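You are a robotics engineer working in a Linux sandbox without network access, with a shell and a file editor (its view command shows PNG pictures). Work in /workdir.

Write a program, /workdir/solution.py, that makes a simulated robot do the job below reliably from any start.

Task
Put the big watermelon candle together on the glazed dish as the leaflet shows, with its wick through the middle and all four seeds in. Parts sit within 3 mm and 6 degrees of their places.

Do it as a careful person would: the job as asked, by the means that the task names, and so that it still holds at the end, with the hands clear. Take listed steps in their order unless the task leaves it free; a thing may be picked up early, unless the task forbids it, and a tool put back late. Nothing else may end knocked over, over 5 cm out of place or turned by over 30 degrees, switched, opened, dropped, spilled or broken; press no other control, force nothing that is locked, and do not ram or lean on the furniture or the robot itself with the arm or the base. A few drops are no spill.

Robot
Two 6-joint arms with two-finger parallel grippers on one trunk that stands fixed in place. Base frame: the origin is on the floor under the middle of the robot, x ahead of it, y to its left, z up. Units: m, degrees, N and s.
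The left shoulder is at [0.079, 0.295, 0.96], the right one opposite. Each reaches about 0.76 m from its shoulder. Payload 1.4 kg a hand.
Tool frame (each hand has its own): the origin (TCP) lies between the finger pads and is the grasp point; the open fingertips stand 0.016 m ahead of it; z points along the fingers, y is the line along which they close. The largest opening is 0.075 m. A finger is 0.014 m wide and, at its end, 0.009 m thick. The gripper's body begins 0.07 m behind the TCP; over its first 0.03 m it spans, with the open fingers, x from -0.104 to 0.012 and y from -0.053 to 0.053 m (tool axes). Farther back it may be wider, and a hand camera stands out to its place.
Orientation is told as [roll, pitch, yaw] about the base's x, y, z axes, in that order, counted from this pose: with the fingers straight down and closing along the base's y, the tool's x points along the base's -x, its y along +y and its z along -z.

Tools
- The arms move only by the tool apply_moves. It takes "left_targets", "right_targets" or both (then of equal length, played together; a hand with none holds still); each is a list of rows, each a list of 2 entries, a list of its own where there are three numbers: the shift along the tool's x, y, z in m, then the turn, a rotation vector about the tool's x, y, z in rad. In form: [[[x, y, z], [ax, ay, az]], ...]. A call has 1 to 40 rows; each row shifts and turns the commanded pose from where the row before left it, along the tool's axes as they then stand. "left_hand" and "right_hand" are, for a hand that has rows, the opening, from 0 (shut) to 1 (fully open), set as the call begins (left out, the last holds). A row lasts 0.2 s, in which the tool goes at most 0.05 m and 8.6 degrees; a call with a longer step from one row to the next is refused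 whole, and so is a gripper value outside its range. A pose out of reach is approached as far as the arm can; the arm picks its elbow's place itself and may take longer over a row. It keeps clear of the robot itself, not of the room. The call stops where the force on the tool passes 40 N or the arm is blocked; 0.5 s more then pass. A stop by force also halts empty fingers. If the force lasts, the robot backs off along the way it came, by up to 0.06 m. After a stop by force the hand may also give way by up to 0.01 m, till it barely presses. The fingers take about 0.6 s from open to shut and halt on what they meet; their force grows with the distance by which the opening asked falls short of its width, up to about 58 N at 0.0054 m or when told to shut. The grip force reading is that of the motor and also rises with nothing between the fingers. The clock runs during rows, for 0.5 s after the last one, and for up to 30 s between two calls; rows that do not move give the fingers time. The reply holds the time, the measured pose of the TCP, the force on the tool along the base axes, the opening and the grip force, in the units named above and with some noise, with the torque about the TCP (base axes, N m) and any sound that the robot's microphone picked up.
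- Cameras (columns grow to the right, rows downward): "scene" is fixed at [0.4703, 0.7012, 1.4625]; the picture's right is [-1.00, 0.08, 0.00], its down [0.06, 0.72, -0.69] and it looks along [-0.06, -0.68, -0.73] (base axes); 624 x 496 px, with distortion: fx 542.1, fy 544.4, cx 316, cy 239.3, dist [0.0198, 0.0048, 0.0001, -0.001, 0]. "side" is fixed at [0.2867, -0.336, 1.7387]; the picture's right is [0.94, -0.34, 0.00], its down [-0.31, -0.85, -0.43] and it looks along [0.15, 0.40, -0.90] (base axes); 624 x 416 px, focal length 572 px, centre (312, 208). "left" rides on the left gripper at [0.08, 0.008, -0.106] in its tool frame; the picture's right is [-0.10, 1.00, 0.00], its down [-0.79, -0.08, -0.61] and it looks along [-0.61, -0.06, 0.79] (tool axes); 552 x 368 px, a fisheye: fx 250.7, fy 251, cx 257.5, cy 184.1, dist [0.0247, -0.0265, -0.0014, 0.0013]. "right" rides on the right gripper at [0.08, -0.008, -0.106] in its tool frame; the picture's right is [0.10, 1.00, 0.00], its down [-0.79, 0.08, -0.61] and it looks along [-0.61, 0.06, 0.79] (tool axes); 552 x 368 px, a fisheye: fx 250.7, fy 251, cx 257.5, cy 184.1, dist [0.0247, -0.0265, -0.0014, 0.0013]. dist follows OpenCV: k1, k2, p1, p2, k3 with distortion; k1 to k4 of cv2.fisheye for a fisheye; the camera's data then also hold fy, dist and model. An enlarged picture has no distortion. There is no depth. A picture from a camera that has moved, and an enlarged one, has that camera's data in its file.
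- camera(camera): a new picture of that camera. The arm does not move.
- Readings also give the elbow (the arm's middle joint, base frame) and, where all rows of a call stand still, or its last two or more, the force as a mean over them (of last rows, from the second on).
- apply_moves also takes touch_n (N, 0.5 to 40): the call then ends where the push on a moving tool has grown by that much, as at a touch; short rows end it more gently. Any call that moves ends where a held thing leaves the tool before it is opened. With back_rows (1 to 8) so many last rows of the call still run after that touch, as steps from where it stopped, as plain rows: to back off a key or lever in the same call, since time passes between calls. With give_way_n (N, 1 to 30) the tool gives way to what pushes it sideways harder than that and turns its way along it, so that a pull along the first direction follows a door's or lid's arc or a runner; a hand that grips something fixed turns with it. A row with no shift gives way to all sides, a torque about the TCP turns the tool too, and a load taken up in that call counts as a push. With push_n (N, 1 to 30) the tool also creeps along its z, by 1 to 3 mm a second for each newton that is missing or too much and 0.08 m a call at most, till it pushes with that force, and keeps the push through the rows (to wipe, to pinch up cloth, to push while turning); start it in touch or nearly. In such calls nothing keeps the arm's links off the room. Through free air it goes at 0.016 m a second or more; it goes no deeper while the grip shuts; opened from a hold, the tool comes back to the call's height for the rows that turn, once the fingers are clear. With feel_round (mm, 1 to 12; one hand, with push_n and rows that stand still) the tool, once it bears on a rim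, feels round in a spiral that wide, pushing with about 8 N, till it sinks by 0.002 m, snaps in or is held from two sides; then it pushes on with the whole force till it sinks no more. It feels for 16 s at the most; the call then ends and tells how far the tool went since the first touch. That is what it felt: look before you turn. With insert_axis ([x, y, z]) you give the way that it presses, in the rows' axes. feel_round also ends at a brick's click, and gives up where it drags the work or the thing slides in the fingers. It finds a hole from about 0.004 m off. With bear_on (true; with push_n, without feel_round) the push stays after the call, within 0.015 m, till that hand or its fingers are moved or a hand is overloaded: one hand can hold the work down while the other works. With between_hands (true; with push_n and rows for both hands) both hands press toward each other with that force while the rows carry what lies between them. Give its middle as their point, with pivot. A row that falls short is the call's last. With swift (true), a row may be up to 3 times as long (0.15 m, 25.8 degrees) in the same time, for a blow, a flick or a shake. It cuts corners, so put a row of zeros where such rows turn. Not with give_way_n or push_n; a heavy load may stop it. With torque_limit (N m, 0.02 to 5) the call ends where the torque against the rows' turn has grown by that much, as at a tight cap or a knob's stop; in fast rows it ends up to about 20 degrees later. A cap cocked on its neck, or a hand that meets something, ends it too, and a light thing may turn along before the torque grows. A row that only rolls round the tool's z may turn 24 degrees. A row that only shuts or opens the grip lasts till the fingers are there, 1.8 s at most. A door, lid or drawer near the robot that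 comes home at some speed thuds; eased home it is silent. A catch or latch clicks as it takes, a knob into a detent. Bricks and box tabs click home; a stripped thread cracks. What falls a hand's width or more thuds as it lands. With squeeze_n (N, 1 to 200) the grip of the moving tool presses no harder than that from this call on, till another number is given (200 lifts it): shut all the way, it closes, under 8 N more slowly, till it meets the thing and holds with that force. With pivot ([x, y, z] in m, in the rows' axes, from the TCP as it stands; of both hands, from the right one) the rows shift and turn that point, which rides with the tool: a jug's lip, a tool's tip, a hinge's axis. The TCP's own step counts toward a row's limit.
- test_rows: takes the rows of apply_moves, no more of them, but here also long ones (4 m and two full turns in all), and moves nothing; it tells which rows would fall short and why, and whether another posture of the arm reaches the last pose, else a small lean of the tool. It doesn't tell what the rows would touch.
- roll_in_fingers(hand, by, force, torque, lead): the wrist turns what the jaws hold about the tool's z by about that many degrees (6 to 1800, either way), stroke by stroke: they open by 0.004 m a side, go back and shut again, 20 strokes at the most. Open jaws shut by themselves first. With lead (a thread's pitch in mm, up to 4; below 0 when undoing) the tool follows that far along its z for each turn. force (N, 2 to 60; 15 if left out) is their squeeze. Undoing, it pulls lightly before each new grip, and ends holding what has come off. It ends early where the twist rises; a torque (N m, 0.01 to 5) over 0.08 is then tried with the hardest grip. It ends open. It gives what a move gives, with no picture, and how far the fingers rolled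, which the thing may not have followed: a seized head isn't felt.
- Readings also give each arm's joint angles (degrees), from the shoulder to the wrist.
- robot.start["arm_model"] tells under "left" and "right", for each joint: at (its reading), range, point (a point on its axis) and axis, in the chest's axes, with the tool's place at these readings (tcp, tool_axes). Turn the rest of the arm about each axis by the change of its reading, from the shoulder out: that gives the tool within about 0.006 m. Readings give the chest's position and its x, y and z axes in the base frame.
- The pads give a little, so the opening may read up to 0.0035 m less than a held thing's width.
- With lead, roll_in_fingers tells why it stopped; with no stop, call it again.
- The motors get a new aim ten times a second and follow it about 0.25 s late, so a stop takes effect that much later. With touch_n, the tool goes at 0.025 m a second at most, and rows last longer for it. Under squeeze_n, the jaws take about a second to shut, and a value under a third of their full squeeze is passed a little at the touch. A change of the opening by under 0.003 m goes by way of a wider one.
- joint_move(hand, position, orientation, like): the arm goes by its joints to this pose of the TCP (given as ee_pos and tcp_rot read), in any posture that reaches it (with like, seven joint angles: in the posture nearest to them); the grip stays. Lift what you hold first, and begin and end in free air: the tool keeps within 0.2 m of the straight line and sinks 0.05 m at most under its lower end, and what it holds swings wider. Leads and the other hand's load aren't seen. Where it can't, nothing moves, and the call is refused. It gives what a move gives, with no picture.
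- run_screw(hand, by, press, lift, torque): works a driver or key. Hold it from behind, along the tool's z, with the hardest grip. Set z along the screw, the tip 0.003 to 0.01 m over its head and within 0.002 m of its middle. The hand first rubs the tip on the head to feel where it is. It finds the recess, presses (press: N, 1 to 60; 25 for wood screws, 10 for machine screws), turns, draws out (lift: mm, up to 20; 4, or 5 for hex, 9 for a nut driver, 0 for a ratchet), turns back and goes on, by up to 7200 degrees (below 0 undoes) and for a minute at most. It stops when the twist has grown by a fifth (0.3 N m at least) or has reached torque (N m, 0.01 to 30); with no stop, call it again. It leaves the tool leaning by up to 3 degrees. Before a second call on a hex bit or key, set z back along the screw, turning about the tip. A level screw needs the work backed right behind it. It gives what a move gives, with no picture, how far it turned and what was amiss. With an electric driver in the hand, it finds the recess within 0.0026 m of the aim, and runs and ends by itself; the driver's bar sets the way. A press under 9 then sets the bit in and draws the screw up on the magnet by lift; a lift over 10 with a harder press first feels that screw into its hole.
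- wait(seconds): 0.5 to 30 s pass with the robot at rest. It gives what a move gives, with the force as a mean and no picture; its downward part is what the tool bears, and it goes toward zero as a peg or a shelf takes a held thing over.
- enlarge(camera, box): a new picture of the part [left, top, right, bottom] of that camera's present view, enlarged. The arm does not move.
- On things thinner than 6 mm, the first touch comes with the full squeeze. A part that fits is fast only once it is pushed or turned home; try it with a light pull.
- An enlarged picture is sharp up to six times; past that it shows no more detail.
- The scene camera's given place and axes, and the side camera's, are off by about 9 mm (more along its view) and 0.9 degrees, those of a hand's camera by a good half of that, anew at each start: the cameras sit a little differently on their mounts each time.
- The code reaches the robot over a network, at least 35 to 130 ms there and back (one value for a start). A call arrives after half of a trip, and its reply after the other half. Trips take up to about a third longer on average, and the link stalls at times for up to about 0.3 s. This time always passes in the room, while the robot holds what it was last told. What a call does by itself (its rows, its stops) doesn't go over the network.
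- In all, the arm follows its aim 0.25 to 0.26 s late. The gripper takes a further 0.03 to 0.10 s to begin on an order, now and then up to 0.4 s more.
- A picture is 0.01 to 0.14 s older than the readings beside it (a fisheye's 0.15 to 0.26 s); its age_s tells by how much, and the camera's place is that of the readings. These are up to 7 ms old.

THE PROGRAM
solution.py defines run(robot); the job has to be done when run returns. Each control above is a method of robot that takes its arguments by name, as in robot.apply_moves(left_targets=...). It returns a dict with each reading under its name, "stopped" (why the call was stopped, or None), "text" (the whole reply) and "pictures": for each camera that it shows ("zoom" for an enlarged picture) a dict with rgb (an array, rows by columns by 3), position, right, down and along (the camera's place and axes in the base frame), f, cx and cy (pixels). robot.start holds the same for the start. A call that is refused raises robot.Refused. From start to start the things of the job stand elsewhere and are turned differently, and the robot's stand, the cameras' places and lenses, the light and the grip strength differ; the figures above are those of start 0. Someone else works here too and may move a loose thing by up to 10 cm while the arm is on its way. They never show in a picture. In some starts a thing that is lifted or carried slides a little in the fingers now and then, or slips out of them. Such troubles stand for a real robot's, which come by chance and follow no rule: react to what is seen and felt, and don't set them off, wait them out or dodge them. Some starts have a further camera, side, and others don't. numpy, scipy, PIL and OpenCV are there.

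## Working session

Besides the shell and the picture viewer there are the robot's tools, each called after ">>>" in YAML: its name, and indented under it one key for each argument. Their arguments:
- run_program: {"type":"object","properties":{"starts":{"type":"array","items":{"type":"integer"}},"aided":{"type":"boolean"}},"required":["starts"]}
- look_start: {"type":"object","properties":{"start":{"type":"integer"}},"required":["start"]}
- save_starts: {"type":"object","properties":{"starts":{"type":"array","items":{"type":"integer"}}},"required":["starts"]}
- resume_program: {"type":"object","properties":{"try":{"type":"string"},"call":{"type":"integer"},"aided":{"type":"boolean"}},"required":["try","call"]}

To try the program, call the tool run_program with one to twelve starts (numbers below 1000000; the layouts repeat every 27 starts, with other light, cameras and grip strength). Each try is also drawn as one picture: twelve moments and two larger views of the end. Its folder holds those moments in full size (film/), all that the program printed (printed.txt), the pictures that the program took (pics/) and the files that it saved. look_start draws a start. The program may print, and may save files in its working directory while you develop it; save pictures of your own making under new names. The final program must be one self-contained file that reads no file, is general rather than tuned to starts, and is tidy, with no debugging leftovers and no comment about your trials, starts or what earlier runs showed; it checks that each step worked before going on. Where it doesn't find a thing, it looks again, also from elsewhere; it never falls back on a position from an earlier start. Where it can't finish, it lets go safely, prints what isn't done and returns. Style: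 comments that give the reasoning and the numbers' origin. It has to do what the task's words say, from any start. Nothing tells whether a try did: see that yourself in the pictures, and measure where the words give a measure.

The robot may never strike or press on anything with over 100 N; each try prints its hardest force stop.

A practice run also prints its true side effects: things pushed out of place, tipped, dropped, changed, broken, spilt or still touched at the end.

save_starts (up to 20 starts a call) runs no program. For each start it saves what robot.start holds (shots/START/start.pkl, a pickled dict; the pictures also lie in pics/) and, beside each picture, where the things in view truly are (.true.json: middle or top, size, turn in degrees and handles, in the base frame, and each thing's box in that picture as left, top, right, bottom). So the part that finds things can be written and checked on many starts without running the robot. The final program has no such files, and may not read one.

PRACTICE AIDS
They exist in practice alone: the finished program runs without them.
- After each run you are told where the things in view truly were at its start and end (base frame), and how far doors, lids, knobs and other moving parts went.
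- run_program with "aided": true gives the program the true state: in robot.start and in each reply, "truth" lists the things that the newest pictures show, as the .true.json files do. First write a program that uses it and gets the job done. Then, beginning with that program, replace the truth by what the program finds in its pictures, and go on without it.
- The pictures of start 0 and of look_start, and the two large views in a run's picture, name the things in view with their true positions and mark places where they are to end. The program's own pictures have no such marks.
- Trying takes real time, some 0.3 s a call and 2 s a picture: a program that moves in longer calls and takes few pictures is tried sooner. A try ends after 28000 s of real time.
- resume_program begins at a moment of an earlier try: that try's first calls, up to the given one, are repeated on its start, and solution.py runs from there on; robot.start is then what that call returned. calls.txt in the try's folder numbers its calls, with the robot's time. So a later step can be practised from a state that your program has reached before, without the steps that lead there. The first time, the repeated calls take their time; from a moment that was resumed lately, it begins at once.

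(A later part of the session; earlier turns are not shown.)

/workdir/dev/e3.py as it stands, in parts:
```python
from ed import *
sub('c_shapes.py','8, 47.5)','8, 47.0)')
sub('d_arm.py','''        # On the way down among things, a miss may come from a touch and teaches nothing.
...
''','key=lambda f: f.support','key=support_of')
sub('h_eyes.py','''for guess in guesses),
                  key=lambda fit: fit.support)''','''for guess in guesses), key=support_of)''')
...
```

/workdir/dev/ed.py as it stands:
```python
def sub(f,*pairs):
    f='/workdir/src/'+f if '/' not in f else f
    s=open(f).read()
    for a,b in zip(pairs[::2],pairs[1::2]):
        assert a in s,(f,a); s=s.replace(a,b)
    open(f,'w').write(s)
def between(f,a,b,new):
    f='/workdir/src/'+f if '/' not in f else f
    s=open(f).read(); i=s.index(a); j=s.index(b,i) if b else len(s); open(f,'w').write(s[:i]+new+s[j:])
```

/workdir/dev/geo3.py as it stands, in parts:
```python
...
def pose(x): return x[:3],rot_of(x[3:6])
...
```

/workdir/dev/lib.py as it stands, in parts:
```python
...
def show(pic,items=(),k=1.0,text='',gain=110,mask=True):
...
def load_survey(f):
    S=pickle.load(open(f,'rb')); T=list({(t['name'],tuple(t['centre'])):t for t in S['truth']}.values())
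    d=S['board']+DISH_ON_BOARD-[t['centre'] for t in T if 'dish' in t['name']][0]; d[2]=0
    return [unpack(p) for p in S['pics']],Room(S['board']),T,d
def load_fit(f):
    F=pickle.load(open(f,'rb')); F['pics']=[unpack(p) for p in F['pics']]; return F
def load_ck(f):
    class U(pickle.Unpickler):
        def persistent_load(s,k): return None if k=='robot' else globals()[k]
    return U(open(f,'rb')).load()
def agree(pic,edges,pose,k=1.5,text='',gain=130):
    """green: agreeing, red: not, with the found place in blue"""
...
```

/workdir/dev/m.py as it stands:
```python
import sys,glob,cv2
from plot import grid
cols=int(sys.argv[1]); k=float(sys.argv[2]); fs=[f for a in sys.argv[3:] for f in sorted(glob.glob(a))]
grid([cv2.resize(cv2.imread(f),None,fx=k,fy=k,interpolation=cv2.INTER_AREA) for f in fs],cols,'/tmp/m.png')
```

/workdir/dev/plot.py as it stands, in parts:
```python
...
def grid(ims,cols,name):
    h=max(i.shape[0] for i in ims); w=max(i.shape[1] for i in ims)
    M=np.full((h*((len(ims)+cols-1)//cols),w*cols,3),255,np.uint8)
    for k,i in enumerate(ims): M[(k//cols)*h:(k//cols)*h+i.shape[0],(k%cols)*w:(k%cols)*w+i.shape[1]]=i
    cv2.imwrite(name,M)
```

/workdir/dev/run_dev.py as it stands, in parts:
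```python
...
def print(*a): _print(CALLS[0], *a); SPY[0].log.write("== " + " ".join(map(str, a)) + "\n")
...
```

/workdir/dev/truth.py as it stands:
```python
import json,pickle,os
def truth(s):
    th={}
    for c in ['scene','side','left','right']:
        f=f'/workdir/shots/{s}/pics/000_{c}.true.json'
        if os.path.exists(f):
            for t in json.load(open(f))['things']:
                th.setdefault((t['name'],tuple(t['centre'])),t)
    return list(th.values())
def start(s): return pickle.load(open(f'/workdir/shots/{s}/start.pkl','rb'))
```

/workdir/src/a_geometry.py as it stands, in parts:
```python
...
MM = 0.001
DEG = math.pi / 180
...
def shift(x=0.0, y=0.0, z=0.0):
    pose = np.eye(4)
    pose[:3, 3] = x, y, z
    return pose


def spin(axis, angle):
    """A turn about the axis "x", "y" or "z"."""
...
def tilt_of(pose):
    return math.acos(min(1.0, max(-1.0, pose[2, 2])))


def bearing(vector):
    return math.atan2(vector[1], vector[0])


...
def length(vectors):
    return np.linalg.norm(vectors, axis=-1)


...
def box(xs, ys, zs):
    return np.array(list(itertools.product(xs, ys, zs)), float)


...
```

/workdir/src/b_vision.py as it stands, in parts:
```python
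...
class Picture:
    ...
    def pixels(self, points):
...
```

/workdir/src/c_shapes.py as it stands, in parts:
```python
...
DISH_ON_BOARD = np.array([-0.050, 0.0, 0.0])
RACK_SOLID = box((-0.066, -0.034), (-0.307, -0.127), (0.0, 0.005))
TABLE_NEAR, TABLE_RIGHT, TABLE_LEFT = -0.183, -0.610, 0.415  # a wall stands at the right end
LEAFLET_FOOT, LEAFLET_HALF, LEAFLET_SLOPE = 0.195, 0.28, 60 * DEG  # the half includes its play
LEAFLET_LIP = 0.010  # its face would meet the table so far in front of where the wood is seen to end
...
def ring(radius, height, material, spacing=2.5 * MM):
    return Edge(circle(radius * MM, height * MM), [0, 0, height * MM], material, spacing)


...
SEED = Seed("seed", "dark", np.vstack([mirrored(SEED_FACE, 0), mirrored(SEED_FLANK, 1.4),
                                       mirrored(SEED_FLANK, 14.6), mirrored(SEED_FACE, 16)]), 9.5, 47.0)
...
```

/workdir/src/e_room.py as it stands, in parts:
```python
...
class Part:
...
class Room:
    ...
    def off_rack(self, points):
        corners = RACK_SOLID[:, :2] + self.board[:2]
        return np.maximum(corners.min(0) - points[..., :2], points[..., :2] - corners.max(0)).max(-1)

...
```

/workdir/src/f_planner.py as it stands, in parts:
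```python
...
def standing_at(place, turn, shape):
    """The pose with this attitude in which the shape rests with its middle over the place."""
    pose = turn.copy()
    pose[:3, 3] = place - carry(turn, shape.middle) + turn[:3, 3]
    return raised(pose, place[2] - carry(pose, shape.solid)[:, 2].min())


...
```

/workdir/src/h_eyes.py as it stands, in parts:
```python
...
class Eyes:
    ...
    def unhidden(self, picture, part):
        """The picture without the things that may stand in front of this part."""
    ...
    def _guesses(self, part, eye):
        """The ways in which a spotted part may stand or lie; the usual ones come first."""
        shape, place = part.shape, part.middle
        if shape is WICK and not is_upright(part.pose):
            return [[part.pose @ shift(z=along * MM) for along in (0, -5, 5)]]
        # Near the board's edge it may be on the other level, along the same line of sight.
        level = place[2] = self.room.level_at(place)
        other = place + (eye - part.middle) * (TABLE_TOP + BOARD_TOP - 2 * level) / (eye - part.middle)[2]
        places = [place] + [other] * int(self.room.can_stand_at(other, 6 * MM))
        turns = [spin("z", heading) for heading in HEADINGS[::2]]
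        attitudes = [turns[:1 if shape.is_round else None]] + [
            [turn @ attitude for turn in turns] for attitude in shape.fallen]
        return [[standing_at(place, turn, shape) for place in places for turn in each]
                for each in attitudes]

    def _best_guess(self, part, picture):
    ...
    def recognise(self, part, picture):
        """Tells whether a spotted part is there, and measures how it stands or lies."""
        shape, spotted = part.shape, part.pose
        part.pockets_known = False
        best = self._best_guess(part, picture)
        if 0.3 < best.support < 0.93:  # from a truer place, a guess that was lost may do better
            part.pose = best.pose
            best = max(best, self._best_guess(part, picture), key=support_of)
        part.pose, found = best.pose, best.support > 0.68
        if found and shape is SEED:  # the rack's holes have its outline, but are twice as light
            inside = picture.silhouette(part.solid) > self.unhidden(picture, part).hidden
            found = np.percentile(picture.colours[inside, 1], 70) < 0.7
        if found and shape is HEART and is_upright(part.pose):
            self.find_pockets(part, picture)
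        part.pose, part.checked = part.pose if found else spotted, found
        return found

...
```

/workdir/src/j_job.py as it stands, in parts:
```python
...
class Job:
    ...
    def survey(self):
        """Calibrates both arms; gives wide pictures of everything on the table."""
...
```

```bash
cd /workdir && grep -h "wick__fit_held\|wick_seated" runs/02[234]*/fits.log | cut -c1-150
```

```text
0160_0113_wick_seated_pose check_seat sup 0.89 n 104 moved [ 1.1  0.3  0.  -0.1  0.1  0. ] at [382.3  77.4 761.5]
0142_0074_wick_seated_pose check_seat sup 0.91 n 104 moved [-0.5  0.4 -0.1 -0.1  0.1  0. ] at [332.4 126.8 761.4]
0139_0073_wick_seated_pose check_seat sup 0.86 n 104 moved [ 0.4 -1.   0.  -0.1 -0.   0. ] at [391.5  85.3 761.4]
0128_0075_wick_seated_pose check_seat sup 0.92 n 104 moved [-1.2  0.2 -0.1  0.1 -0.   0. ] at [372.6  88.6 761.4]
0166_0079_wick_seated_pose check_seat sup 0.82 n 102 moved [-0.   0.3  0.   0.  -0.   0. ] at [450.2 -16.  761.5]
0131_0073_wick_seated_pose check_seat sup 0.87 n 104 moved [ 1.4  0.1 -0.1 -0.1  0.   0. ] at [381.7 -23.4 761.4]
0121_0066_wick__fit_held _check_held sup 0.92 n 77 moved [-0.1  0.3 -0.   0.3  0.1 -0.1] at [442.6 -24.3 756.7]
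0125_0067_wick__fit_held _check_held sup 0.94 n 77 moved [ 0.  0. -0.  0. -0.  0.] at [383.3  75.6 814.5]
0128_0069_wick__fit_held _check_held sup 0.88 n 77 moved [-0.1  0.  -0.   0.   0.1  0. ] at [381.9  75.3 771.4]
0134_0073_wick_seated_pose check_seat sup 0.92 n 104 moved [ 1.   0.5  0.  -0.1  0.2 -0. ] at [383.1  77.2 761.5]
0120_0064_wick__fit_held _check_held sup 0.94 n 78 moved [ 0.1 -0.  -0.  -0.  -0.1  0.1] at [451.4 125.  759.5]
0124_0065_wick__fit_held _check_held sup 0.84 n 77 moved [ 0.  -0.1 -0.  -0.1 -0.   0.3] at [334.  126.4 813.8]
0126_0067_wick__fit_held _check_held sup 0.87 n 78 moved [-0.1  0.1 -0.   0.1  0.1  0. ] at [331.6 125.8 770.7]
0136_0071_wick_seated_pose check_seat sup 0.90 n 104 moved [ 0.7 -0.3 -0.1  0.1  0.  -0. ] at [333.8 126.2 761.4]
0127_0066_wick__fit_held _check_held sup 0.95 n 77 moved [ 0.   0.2  0.   0.2 -0.   0. ] at [545.1 271.3 758.4]
0131_0067_wick__fit_held _check_held sup 0.92 n 77 moved [ 0.   0.3 -0.   0.4  0.1  0.2] at [391.9  86.5 812.2]
0133_0069_wick__fit_held _check_held sup 0.90 n 77 moved [-0.1 -0.  -0.  -0.   0.2  0. ] at [391.   85.9 769.8]
0142_0073_wick_seated_pose check_seat sup 0.82 n 104 moved [ 1.1  0.9  0.  -0.   0.1 -0. ] at [392.9  87.7 761.4]
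0131_0066_wick__fit_held _check_held sup 0.87 n 84 moved [-0.5  0.3 -0.   0.4  0.4  0.3] at [595.8 218.1 759. ]
0135_0067_wick__fit_held _check_held sup 0.93 n 84 moved [-0.1  0.  -0.  -0.1  0.1  0. ] at [450.6 -16.7 814.2]
0137_0069_wick__fit_held _check_held sup 0.62 n 84 moved [-0.  -0.1 -0.  -0.  -0.  -0.1] at [451.1 -16.7 770.6]
0137_0070_wick__fit_held _check_held sup 0.40 n 84 moved [ 0.2 -0.2 -0.1 -1.7  0.2  5.6] at [451.4 -16.9 770.6]
0142_0074_wick_seated_pose check_seat sup 0.62 n 104 moved [ 1.  -0.8 -0.  -0.  -0.  -0. ] at [451.4 -17.  761.4]
0145_0077_wick_seated_pose check_seat sup 0.74 n 104 moved [ 1.3 -0.5 -0.   0.1  0.  -0. ] at [451.6 -16.9 761.4]
0129_0066_wick__fit_held _check_held sup 0.92 n 78 moved [-0.1 -0.  -0.   0.1  0.1  0. ] at [493.2 252.3 756.8]
0133_0067_wick__fit_held _check_held sup 0.90 n 78 moved [ 0.   0.1 -0.   0.  -0.  -0. ] at [382.8 -24.4 813.6]
0137_0069_wick__fit_held _check_held sup 0.94 n 78 moved [-0.1 -0.1 -0.  -0.   0.1 -0.1] at [381.4 -23.6 771.5]
0143_0073_wick_seated_pose check_seat sup 0.91 n 104 moved [-0.1  1.1 -0.1 -0.   0.  -0. ] at [380.3 -23.5 761.4]
0130_0078_wick__fit_held _check_held sup 0.62 n 77 moved [ 0.1  0.3 -0.   0.3 -0.1  0.1] at [543.6 303.9 761.1]
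0130_0079_wick__fit_held _check_held sup 0.82 n 78 moved [ 0.1  0.4 -0.3  0.7 -0.2  6.2] at [543.6 304.1 760.8]
0134_0080_wick__fit_held _check_held sup 0.75 n 77 moved [ 0.1  0.2 -0.   0.3  0.   0.1] at [399.8  77.3 813.8]
0137_0082_wick__fit_held _check_held sup 0.71 n 77 moved [-0.2  0.2 -0.   0.3  0.3  0. ] at [398.6  77.5 770.2]
0143_0086_wick_seated_pose check_seat sup 0.75 n 104 moved [ 0.7 -1.6  0.  -0.2  0.1  0. ] at [399.   75.3 761.5]
0121_0066_wick__fit_held _check_held sup 0.91 n 78 moved [ 0.3 -0.1  0.  -0.1 -0.3  0.3] at [445.4 270.2 759.2]
0125_0067_wick__fit_held _check_held sup 0.85 n 78 moved [ 0.1  0.1 -0.   0.1 -0.1  0.3] at [390.5  37.8 813.7]
0127_0069_wick__fit_held _check_held sup 0.72 n 78 moved [-0.1  0.  -0.  -0.   0.1  0. ] at [390.1  38.7 769.8]
0133_0073_wick_seated_pose check_seat sup 0.87 n 104 moved [ 0.4 -0.3 -0.   0.1 -0.   0. ] at [390.7  37.3 761.4]
0155_0073_wick__fit_held _check_held sup 0.92 n 86 moved [ 0.9 -0.5  0.2 -0.5 -0.8 -0.3] at [669.6  73.2 758.6]
0159_0074_wick__fit_held _check_held sup 0.83 n 86 moved [-0.   0.5  0.1  0.5  0.1  0. ] at [484.4  22.9 812.3]
0163_0076_wick__fit_held _check_held sup 0.43 n 82 moved [-0.7 -1.1 -0.  -1.   0.6 -0.4] at [486.3  22.2 772.3]
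0163_0077_wick__fit_held _check_held sup 0.44 n 86 moved [ 0.4 13.2  0.6 12.6 -0.4 -0.7] at [487.5  36.4 773. ]
0170_0081_wick_seated_pose check_seat sup 0.31 n 102 moved [-1.2 -0.9  0.1  0.  -0.   0. ] at [483.7  18.8 761.5]
0173_0084_wick_seated_pose check_seat sup 0.29 n 98 moved [ 0.9 -1.5 -0.   0.1 -0.2  0. ] at [485.8  18.5 761.4]
0175_0087_wick_seated_pose check_seat sup 0.14 n 101 moved [ 2.9 -1.8  0.  -0.   0.   0. ] at [487.8  18.3 761.4]
0124_0066_wick__fit_held _check_held sup 1.00 n 33 moved [ 0.   0.2 -0.   0.4  0.   0.1] at [ 433.  -115.9  758.7]
0129_0067_wick__fit_held _check_held sup 0.94 n 34 moved [-0.1  0.1  0.   0.  -0.   0.5] at [487.8  26.7 813.2]
0136_0069_wick__fit_held _check_held sup 0.88 n 33 moved [-0.1  0.1  0.   0.1 -0.   0. ] at [491.3  27.6 771.8]
0144_0073_wick_seated_pose check_seat sup 0.78 n 100 moved [ 0.8 -0.8 -0.1 -0.1 -0.   0. ] at [489.6  25.6 761.4]
0124_0066_wick__fit_held _check_held sup 0.88 n 86 moved [ 0.2  0.   0.1 -0.1 -0.1  0. ] at [602.8  95.2 758.3]
0128_0067_wick__fit_held _check_held sup 0.93 n 86 moved [-0.4  0.3  0.   0.4  0.3  0.2] at [426.9 127.  812.4]
0131_0069_wick__fit_held _check_held sup 0.47 n 86 moved [ 0.1 -0.2  0.  -0.2 -0.1 -0.2] at [429.  128.3 770.9]
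0131_0070_wick__fit_held _check_held sup 0.28 n 85 moved [-1.5  4.2  0.1  5.5  1.   1.5] at [427.3 132.6 771. ]
0139_0074_wick_seated_pose check_seat sup 0.41 n 104 moved [-0.4 -0.2 -0.   0.  -0.  -0. ] at [427.2 126.8 761.4]
0142_0077_wick_seated_pose check_seat sup 0.87 n 104 moved [ 0.4 -0.6 -0.  -0.1  0.   0. ] at [427.9 126.5 761.4]
0234_0101_wick__fit_held _check_held sup 0.95 n 76 moved [ 0.5  0.2  0.   0.2 -0.5  0.1] at [384.4 175.2 757.4]
0238_0102_wick__fit_held _check_held sup 0.93 n 76 moved [ 0.1  0.1  0.   0.1 -0.  -0.1] at [433.9  39.6 813.7]
0240_0104_wick__fit_held _check_held sup 0.96 n 76 moved [-0.1 -0.2 -0.  -0.1  0.1 -0.1] at [434.9  39.2 772.1]
0246_0108_wick_seated_pose check_seat sup 0.95 n 104 moved [ 1.4 -0.1 -0.  -0.   0.   0. ] at [434.9  38.8 761.4]
```

```bash
cd /workdir && for d in runs/02[34]*; do grep -h "wick__fit_held\|pith__refit _line_up\|wick_seated" $d/fits.log | grep -B0 -A0 "pith__refit" | head -2 | cut -c1-150; done
```

```text
0125_0068_pith__refit _line_up sup 1.00 n 136 moved [-0.3 -1.  -0.3 -0.2  0.5 -0. ] at [382.8  75.4 755.2]
--
0124_0066_pith__refit _line_up sup 1.00 n 98 moved [ 0.3 -0.5 -0.3 -0.1 -0.3 -0. ] at [334.2 125.4 755.2]
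--
0131_0068_pith__refit _line_up sup 1.00 n 134 moved [ 0.2 -0.5 -0.3 -0.1  0.4 -0. ] at [392.6  85.7 755.1]
--
0135_0068_pith__refit _line_up sup 0.94 n 106 moved [ 0.6 -0.2 -0.1 -0.4 -0.2 -0. ] at [450.8 -16.3 755.3]
--
0133_0068_pith__refit _line_up sup 1.00 n 140 moved [ 1.2  1.6 -0.2  0.3 -0.3 -0. ] at [381.7 -24.  755.2]
--
0134_0081_pith__refit _line_up sup 0.99 n 141 moved [-0.1 -0.3 -0.1 -0.   0.2 -0. ] at [399.   76.4 755.4]
--
0125_0068_pith__refit _line_up sup 0.88 n 141 moved [ 0.5  0.2 -0.1  0.1 -0.2 -0. ] at [391.6  37.3 755.3]
--
0159_0075_pith__refit _line_up sup 0.83 n 144 moved [ 1.   1.7 -0.2  0.  -0.  -0. ] at [486.4  23.1 755.2]
--
0129_0068_pith__refit _line_up sup 1.00 n 138 moved [ 1.3  1.9 -0.2  0.   0.1  0. ] at [490.6  27.5 755.3]
--
0128_0068_pith__refit _line_up sup 0.81 n 140 moved [ 1.   0.8 -0.2 -0.1 -0.3  0. ] at [429.2 127.9 755.3]
--
0238_0103_pith__refit _line_up sup 1.00 n 131 moved [ 0.2  1.  -0.2  0.1 -0.  -0. ] at [433.5  40.6 755.2]
--
```

```bash
cd /workdir && cat runs/024_start9/printed.txt; cat runs/024_start25/printed.txt; cd dev; python3 m.py 4 0.8 '../runs/024_start9/fit_036*seed*.jpg' '../runs/024_start9/fit_040*seed*.jpg' '../runs/024_start25/fit_0201*.jpg' '../runs/024_start25/fit_0384*.jpg' '../runs/024_start25/fit_0401*.jpg'
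```

```text
77   short -1.0 [-1.1  0.6 -1.   0.9  1.   1.1]
80   rind 0.92 [-0.9  0.1  0.   0.  -0.   0. ] [-0.9  0.1]
108   short 1.3 [-0.7  1.2  1.3  2.1  2.4  1.4]
111   pith 0.94 [-0.6  1.1 -0.   0.  -0.2 -0. ] [-0.3  0.6]
243   short -0.7 [ 1.4 -0.2 -0.7  0.   0.4 -0. ]
246   wick 0.95 [ 1.4 -0.1 -0.  -0.   0.   0. ] [ 1.4 -0.1]
279   short 0.5 [-0.7 -0.6  0.5 -0.7  1.3 -0.6]
282   heart 0.77 [-0.4  0.1  0.  -0.1 -0.1 -0.1] [0.5 0.2]
317   short -0.1 [-1.4 -1.  -0.1 -2.3  1.1 -0.6]
320   seed 0.93 [-0.1 -0.1 -0.   0.1 -0.1 -1.3] [-6.6 16.1]
339   short 1.6 [-0.1 -0.4  1.6 -0.5  1.6 -0. ]
342   seed 0.88 [-0.1  0.2 -0.   0.   0.  -0.3] [-14.9  -7.4]
362   short 1.0 [-1.7 -0.6  1.  -0.8  1.4 -0.4]
365   seed 0.70 [  1.3   0.1  -0.   -0.    0.  -14.5] [  9.2 -15.2]
365 the seed sits 1.3 mm off its place
392   short 2.1 [-0.3  0.5  2.1  1.2  0.6  0.4]
395   seed 0.78 [-0.   0.5 -0.  -0.1  0.   1.4] [16.6  9.5]
406 the fingers shut to 7.2 mm on the seed
456   short 0.7 [-0.4  0.6  0.7  1.3  0.6  0.1]
459   seed 0.83 [-0.2  0.2 -0.  -0.   0.   2.3] [  8.9 -14.5]
76   short -1.1 [-1.1  0.7 -1.1  1.1  1.6 -1. ]
79   rind 0.95 [ 0.3 -0.5  0.   0.  -0.1 -0. ] [ 0.3 -0.5]
101   short 1.2 [-0.2  0.5  1.2  1.1  2.1  0. ]
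104   pith 0.91 [ 0.3 -1.1 -0.   0.1 -0.2  0. ] [ 0.5 -1. ]
141   short -1.6 [ 0.4 -0.6 -1.6  0.6 -0.   0. ]
144   wick 0.78 [ 0.8 -0.8 -0.1 -0.1 -0.   0. ] [ 0.8 -1. ]
177   short -0.2 [-0.6 -0.3 -0.2  1.  -0.1 -0.3]
180   heart 0.86 [-1.1 -0.6 -0.1 -0.   0.2 -0.1] [-1.2 -0.1]
201 the seed is not where it was seen
233   short 4.9 [ 0.4  0.   4.9 -0.8  0.8  0.3]
240   short 5.6 [ 0.8 -0.   5.6 -0.8  1.2 -0.5]
249   short 7.3 [ 0.8  0.1  7.3 -0.9  1.2  1.3]
250 the seed stops 7 mm short of its place
292   short 1.9 [-0.9  0.3  1.9  1.4  0.7  0.1]
295   seed 0.91 [ 0.3 -0.4  0.   0.   0.  -1.1] [-10.4  13.4]
344   short 1.1 [-0.8  0.5  1.1  1.4  1.9 -1.8]
347   seed 0.60 [-0.5  0.9  0.  -0.1 -0.1  7.2] [-13.9 -11.5]
351   seed 1.00 [ 0.4 -0.2  0.   0.  -0.  -0.7] [-14.3 -11. ]
374   short 0.3 [-0.5 -0.8  0.3 -0.9  0.6 -0.1]
377   seed 0.96 [ 0.6  0.4  0.  -0.   0.  -3.6] [15.  14.4]
384 the seed is not where it was seen
401 the seed is not where it was seen
459   short 1.3 [-0.7  0.3  1.3  0.6  1.  -1.4]
462   seed 0.93 [-0.2 -0.3  0.  -0.   0.   1.1] [ 10.6 -12. ]
```

View /tmp/m.png

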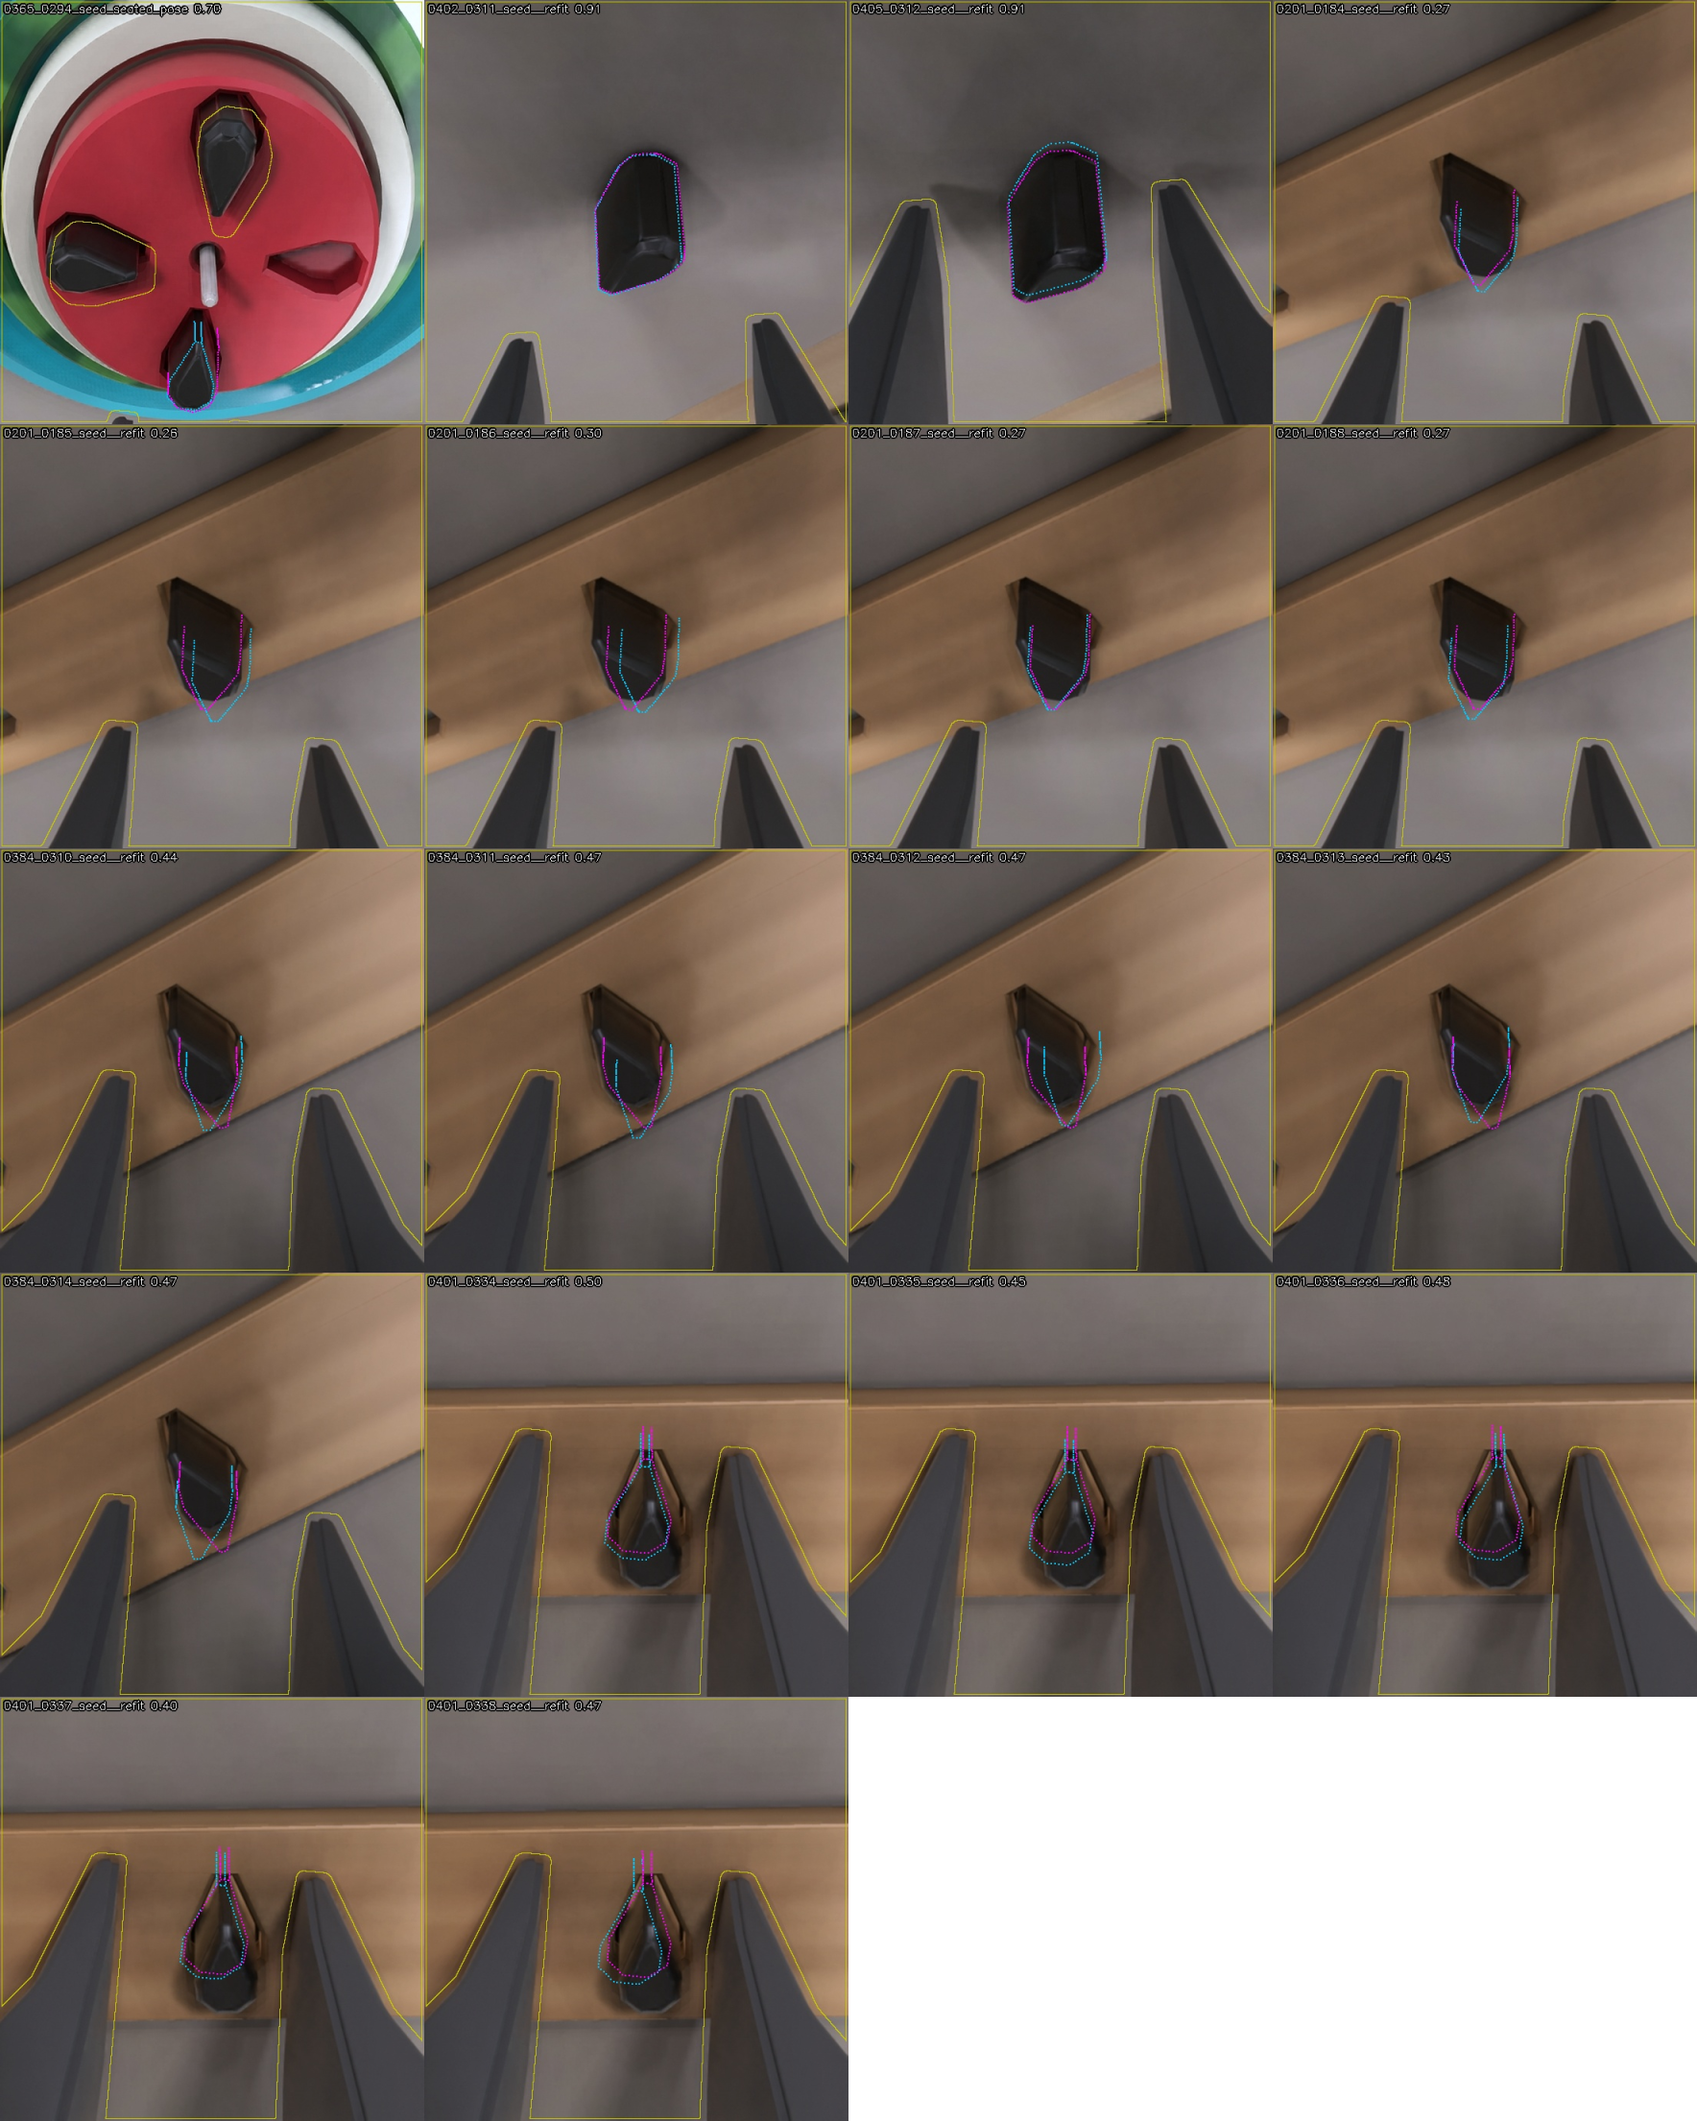

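```bash
cd /workdir && ls shots | tr '\n' ' '; python3 - <<'E'
import json,glob,numpy as np
for s in sorted(map(int,[p.split('/')[-1] for p in glob.glob('shots/*')])):
    T={}
    for f in glob.glob(f'shots/{s}/pics/*.true.json')+glob.glob(f'shots/{s}/*.true.json'):
        d=json.load(open(f)); d=d['things'] if isinstance(d,dict) and 'things' in d else d
        for t in d: T[(t['name'],tuple(t.get('centre',t.get('top',[]))))]=t
    dish=[np.array(k[1]) for k in T if 'dish' in k[0]]
    if not dish: continue
    b=dish[0]+[.05,0,0]
    out=[(np.round((np.array(k[1])-b)[:2]*1000).tolist(),t.get('yaw'),k[1][2]) for k,t in T.items() if 'seed' in k[0] and 'rack' not in k[0] and -.07<k[1][0]-b[0]<-.03 and -.31<k[1][1]-b[1]<-.12]
    rack=[(k[0],np.round((np.array(k[1])-b)[:2]*1000).tolist(),t.get('yaw')) for k,t in T.items() if 'rack' in k[0] or 'strip' in k[0]]
    if out: print(s,sorted(out,key=lambda o:o[0][1]),rack)
print({k[0] for k in T})
E
```

```text
0 1 10 11 12 13 14 15 16 17 18 19 2 20 21 22 23 24 25 26 3 4 5 6 7 8 9 15 [([-50.0, -240.0], 0.0, 0.747), ([-50.0, -195.0], 0.0, 0.747)] []
23 [([-50.0, -195.0], 0.0, 0.747)] []
25 [([-50.0, -195.0], 0.0, 0.747)] []
{'melon board', 'wax melon heart', 'wax seed', 'short wick', 'wax pith shell', 'wax rind shell', 'glazed candle dish'}
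```

```bash
cd /workdir && ls runs/024_start25 | grep -v "^fit_\|^ck_"; cat dev/tr.py; tail -5 runs/024_start25/calls.txt; grep -h "seed [01]" runs/02[34]*/printed.txt | sed 's/\[/ /g; s/\]/ /g' | awk '{print $3,$9}' | tr '\n' ';'
```

```text
calls.log
calls.txt
film
film.png
fits.log
lands.pkl
pics
printed.txt
solution.py
survey.pkl
# tr.py RUN...: true places against the dish at each seat check
from lib import *
for R in sys.argv[1:]:
    out={}
    for f in sorted(glob.glob(f'../runs/{R}/fit_*.pkl')):
        if 'seat' not in f and 'sits' not in f: continue
        T=pickle.load(open(f,'rb'))['truth']; dish=[t for t in T if 'dish' in t['name']]
        if dish: out[f.split('fit_')[1][:4]]=' '.join(f"{t['name'].split()[1 if 'melon' not in t['name'] else 2]}({(t['centre'][0]-dish[0]['centre'][0])/MM:.0f},{(t['centre'][1]-dish[0]['centre'][1])/MM:.0f},{t['centre'][2]/MM:.0f},t{t['tilt']})" for t in T if length(np.subtract(t['centre'],dish[0]['centre'])[:2])<.08 and 'dish' not in t['name'] and 'board' not in t['name'])
    for k,v in out.items(): print(R,k,v)
460 1127.2 s apply_moves
461 1130.3 s apply_moves
462 1130.4 s enlarge
463 1133.0 s apply_moves
464 1138.4 s apply_moves
0.87 -1.5;0.90 -1.2;0.89 1.3;0.77 -0.8;0.96 1.3;0.93 0.4;0.77 -0.6;0.86 0.5;0.89 0.9;0.89 -1.3;0.87 0.7;0.96 2.4;0.90 0.7;0.85 -1.;0.88 -2.5;0.76 0.1;0.85 -0.;0.94 1.5;0.49 -5.7;0.90 2.;0.85 -0.1;0.90 0.;0.79 -0.6;0.60 1.7;1.00 0.3;0.93 3.3;0.80 0.4;0.83 2.3;0.82 0.1;0.67 -0.3;0.91 -1.1;0.60 7.2;1.00 -0.7;0.96 -3.6;0.93 1.1;0.93 -1.3;0.88 -0.3;0.70 -14.5;0.78 1.4;0.83 2.3;
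```

```bash
cd /workdir/dev && cat > d1.py <<'E'
from lib import *
pics,room,T,d=load_survey('../runs/024_start25/survey.pkl')
ims=[]
F=load_fit(sorted(glob.glob('../runs/024_start25/fit_*dish__refit.pkl'))[0])
pics=sorted(pics,key=lambda p:length(p.eye-room.dish.middle))[:5]
for p in pics:
    c=p.pixels(room.dish.middle).astype(int)
    ed=lambda eye:[ring(75,21,'teal',6*MM),ring(50,9.5,'teal',6*MM)]
    im=show(p,[(ed,room.dish.pose)],2.5,gain=150,mask=False)
    im=cv2.copyMakeBorder(im,400,400,400,400,0); c=(c*2.5).astype(int)+400
    ims.append(im[c[1]-280:c[1]+280,c[0]-300:c[0]+300])
ims.append(cv2.resize(show(F['pics'][0],[],1,gain=150,mask=False),(600,560)))
grid(ims,3,'/tmp/m.png')
E
python3 d1.py
```

```text
(no output)
```

View /tmp/m.png

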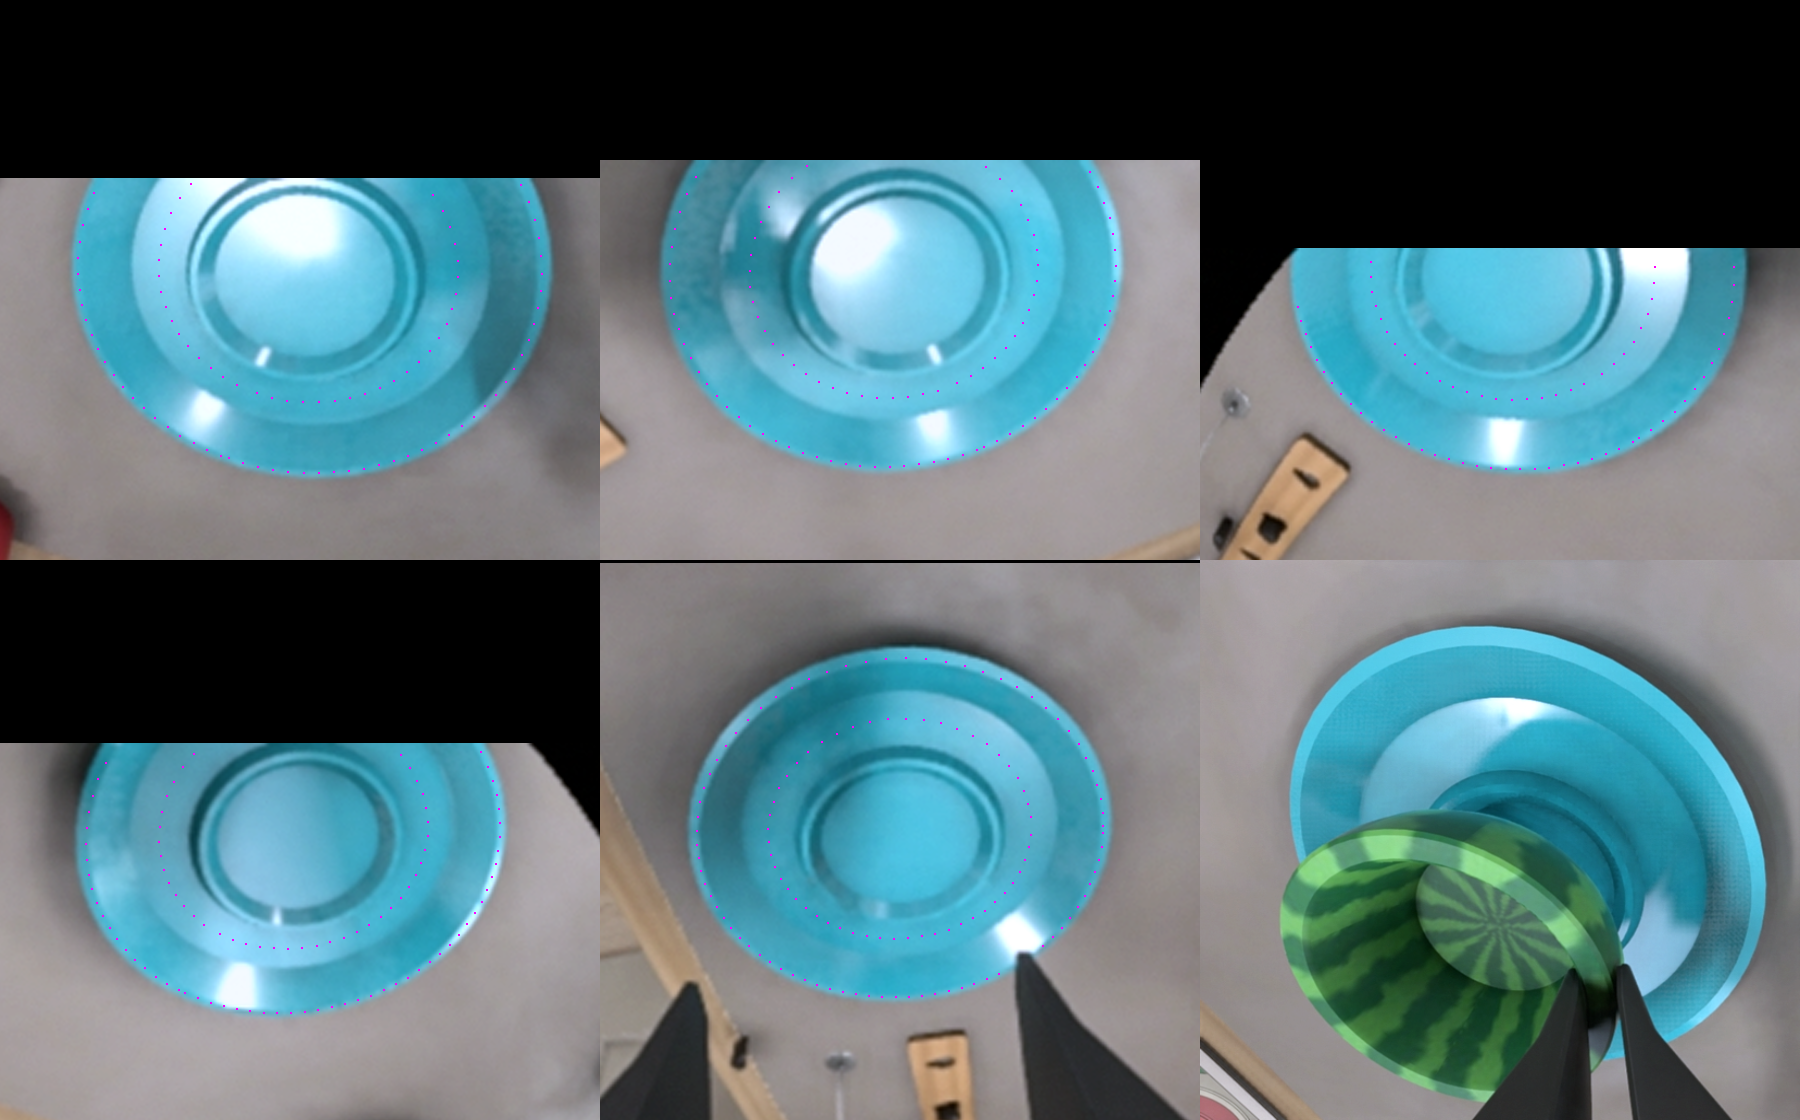

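```bash
cd /workdir && cp -r src src_v024 && python3 - <<'E'
import sys; sys.path.insert(0,'dev')
from ed import *
# rack holes
sub('c_shapes.py','''RACK_SOLID = box((-0.066, -0.034), (-0.307, -0.127), (0.0, 0.005))
''','''RACK_SOLID = box((-0.066, -0.034), (-0.307, -0.127), (0.0, 0.005))
RACK_HOLES = box((-0.050,), (-0.150, -0.195, -0.240, -0.285), (0.0,))  # tips toward the robot
''')
sub('h_eyes.py','''        return [[standing_at(place, turn, shape) for place in places for turn in each]
                for each in attitudes]
''','''        holes = [[shift(*hole) @ spin("z", math.pi)] for hole in self.room.board + RACK_HOLES
                 if shape is SEED and length(hole - place) < 0.012]
        return holes or [[standing_at(place, turn, shape) for place in places for turn in each]
                         for each in attitudes]
''')
sub('h_eyes.py','''        part.pose, found = best.pose, best.support > 0.68
''','''        part.pose = best.pose
        found = best.support > 0.68 and not any(
            other is not part and other.checked and not other.lost and other.shape is shape
            and length(other.middle - part.middle) < 6 * MM for other in self.room.parts)
''')
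E
cat > dev/r3.py <<'E'
from lib import *
ims=[]
for R in sys.argv[1:]:
  job,_,T=load_ck(sorted(glob.glob(f'../runs/{R}/ck_*.pkl'))[0]); d=load_survey(f'../runs/{R}/survey.pkl')[3]
  job.room.parts=job.room.parts[:1]
  for f in sorted(glob.glob(f'../runs/{R}/fit_*seed_recognise.pkl')):
    F=load_fit(f); pic=F['pics'][0]
    part=Part(SEED,F['guess'])
    if job.room.off_rack(part.middle)>0.003: continue
    b=job.eyes._best_guess(Part(SEED,F['guess']),pic)
    ok=job.eyes.recognise(part,pic)
    print(R,f[-32:],F['ok'],ok,f'{b.support:.2f}',(b.pose[:3,3]-job.room.board)/MM,tilt_of(b.pose)/DEG,bearing(b.pose[:,0])/DEG)
    part.pose=b.pose
    ims.append(agree(job.eyes.unhidden(pic,part),SEED.edges,b.pose,1.5,f[-28:-19]+str(ok))[200:630,200:630])
grid(ims,5,'/tmp/m.png')
E
cd dev; OMP_NUM_THREADS=1 python3 r3.py 024_start25 024_start15
```

```text
024_start25 fit_0189_0156_seed_recognise.pkl True False 0.56 [ -53.95 -195.86    0.01] 0.18309540270385974 172.4480490416371
024_start25 fit_0209_0249_seed_recognise.pkl True False 0.51 [ -53.47 -196.19    0.03] 0.05600717016807198 174.03790602303576
024_start25 fit_0392_0327_seed_recognise.pkl True True 0.93 [ -49.94 -195.12   -0.01] 0.6341259798498002 -179.01356312209364
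024_start25 fit_0410_0351_seed_recognise.pkl True True 0.90 [ -49.73 -194.12    0.01] 0.003916751438022429 -179.4160739957271
024_start15 fit_0177_0156_seed_recognise.pkl True True 0.87 [ -49.96 -194.62   -0.02] 0.17797585047507328 -179.94244584474725
024_start15 fit_0180_0169_seed_recognise.pkl True True 0.87 [ -50.44 -238.76   -0.03] 0.1702041511183092 179.86979545921668
```

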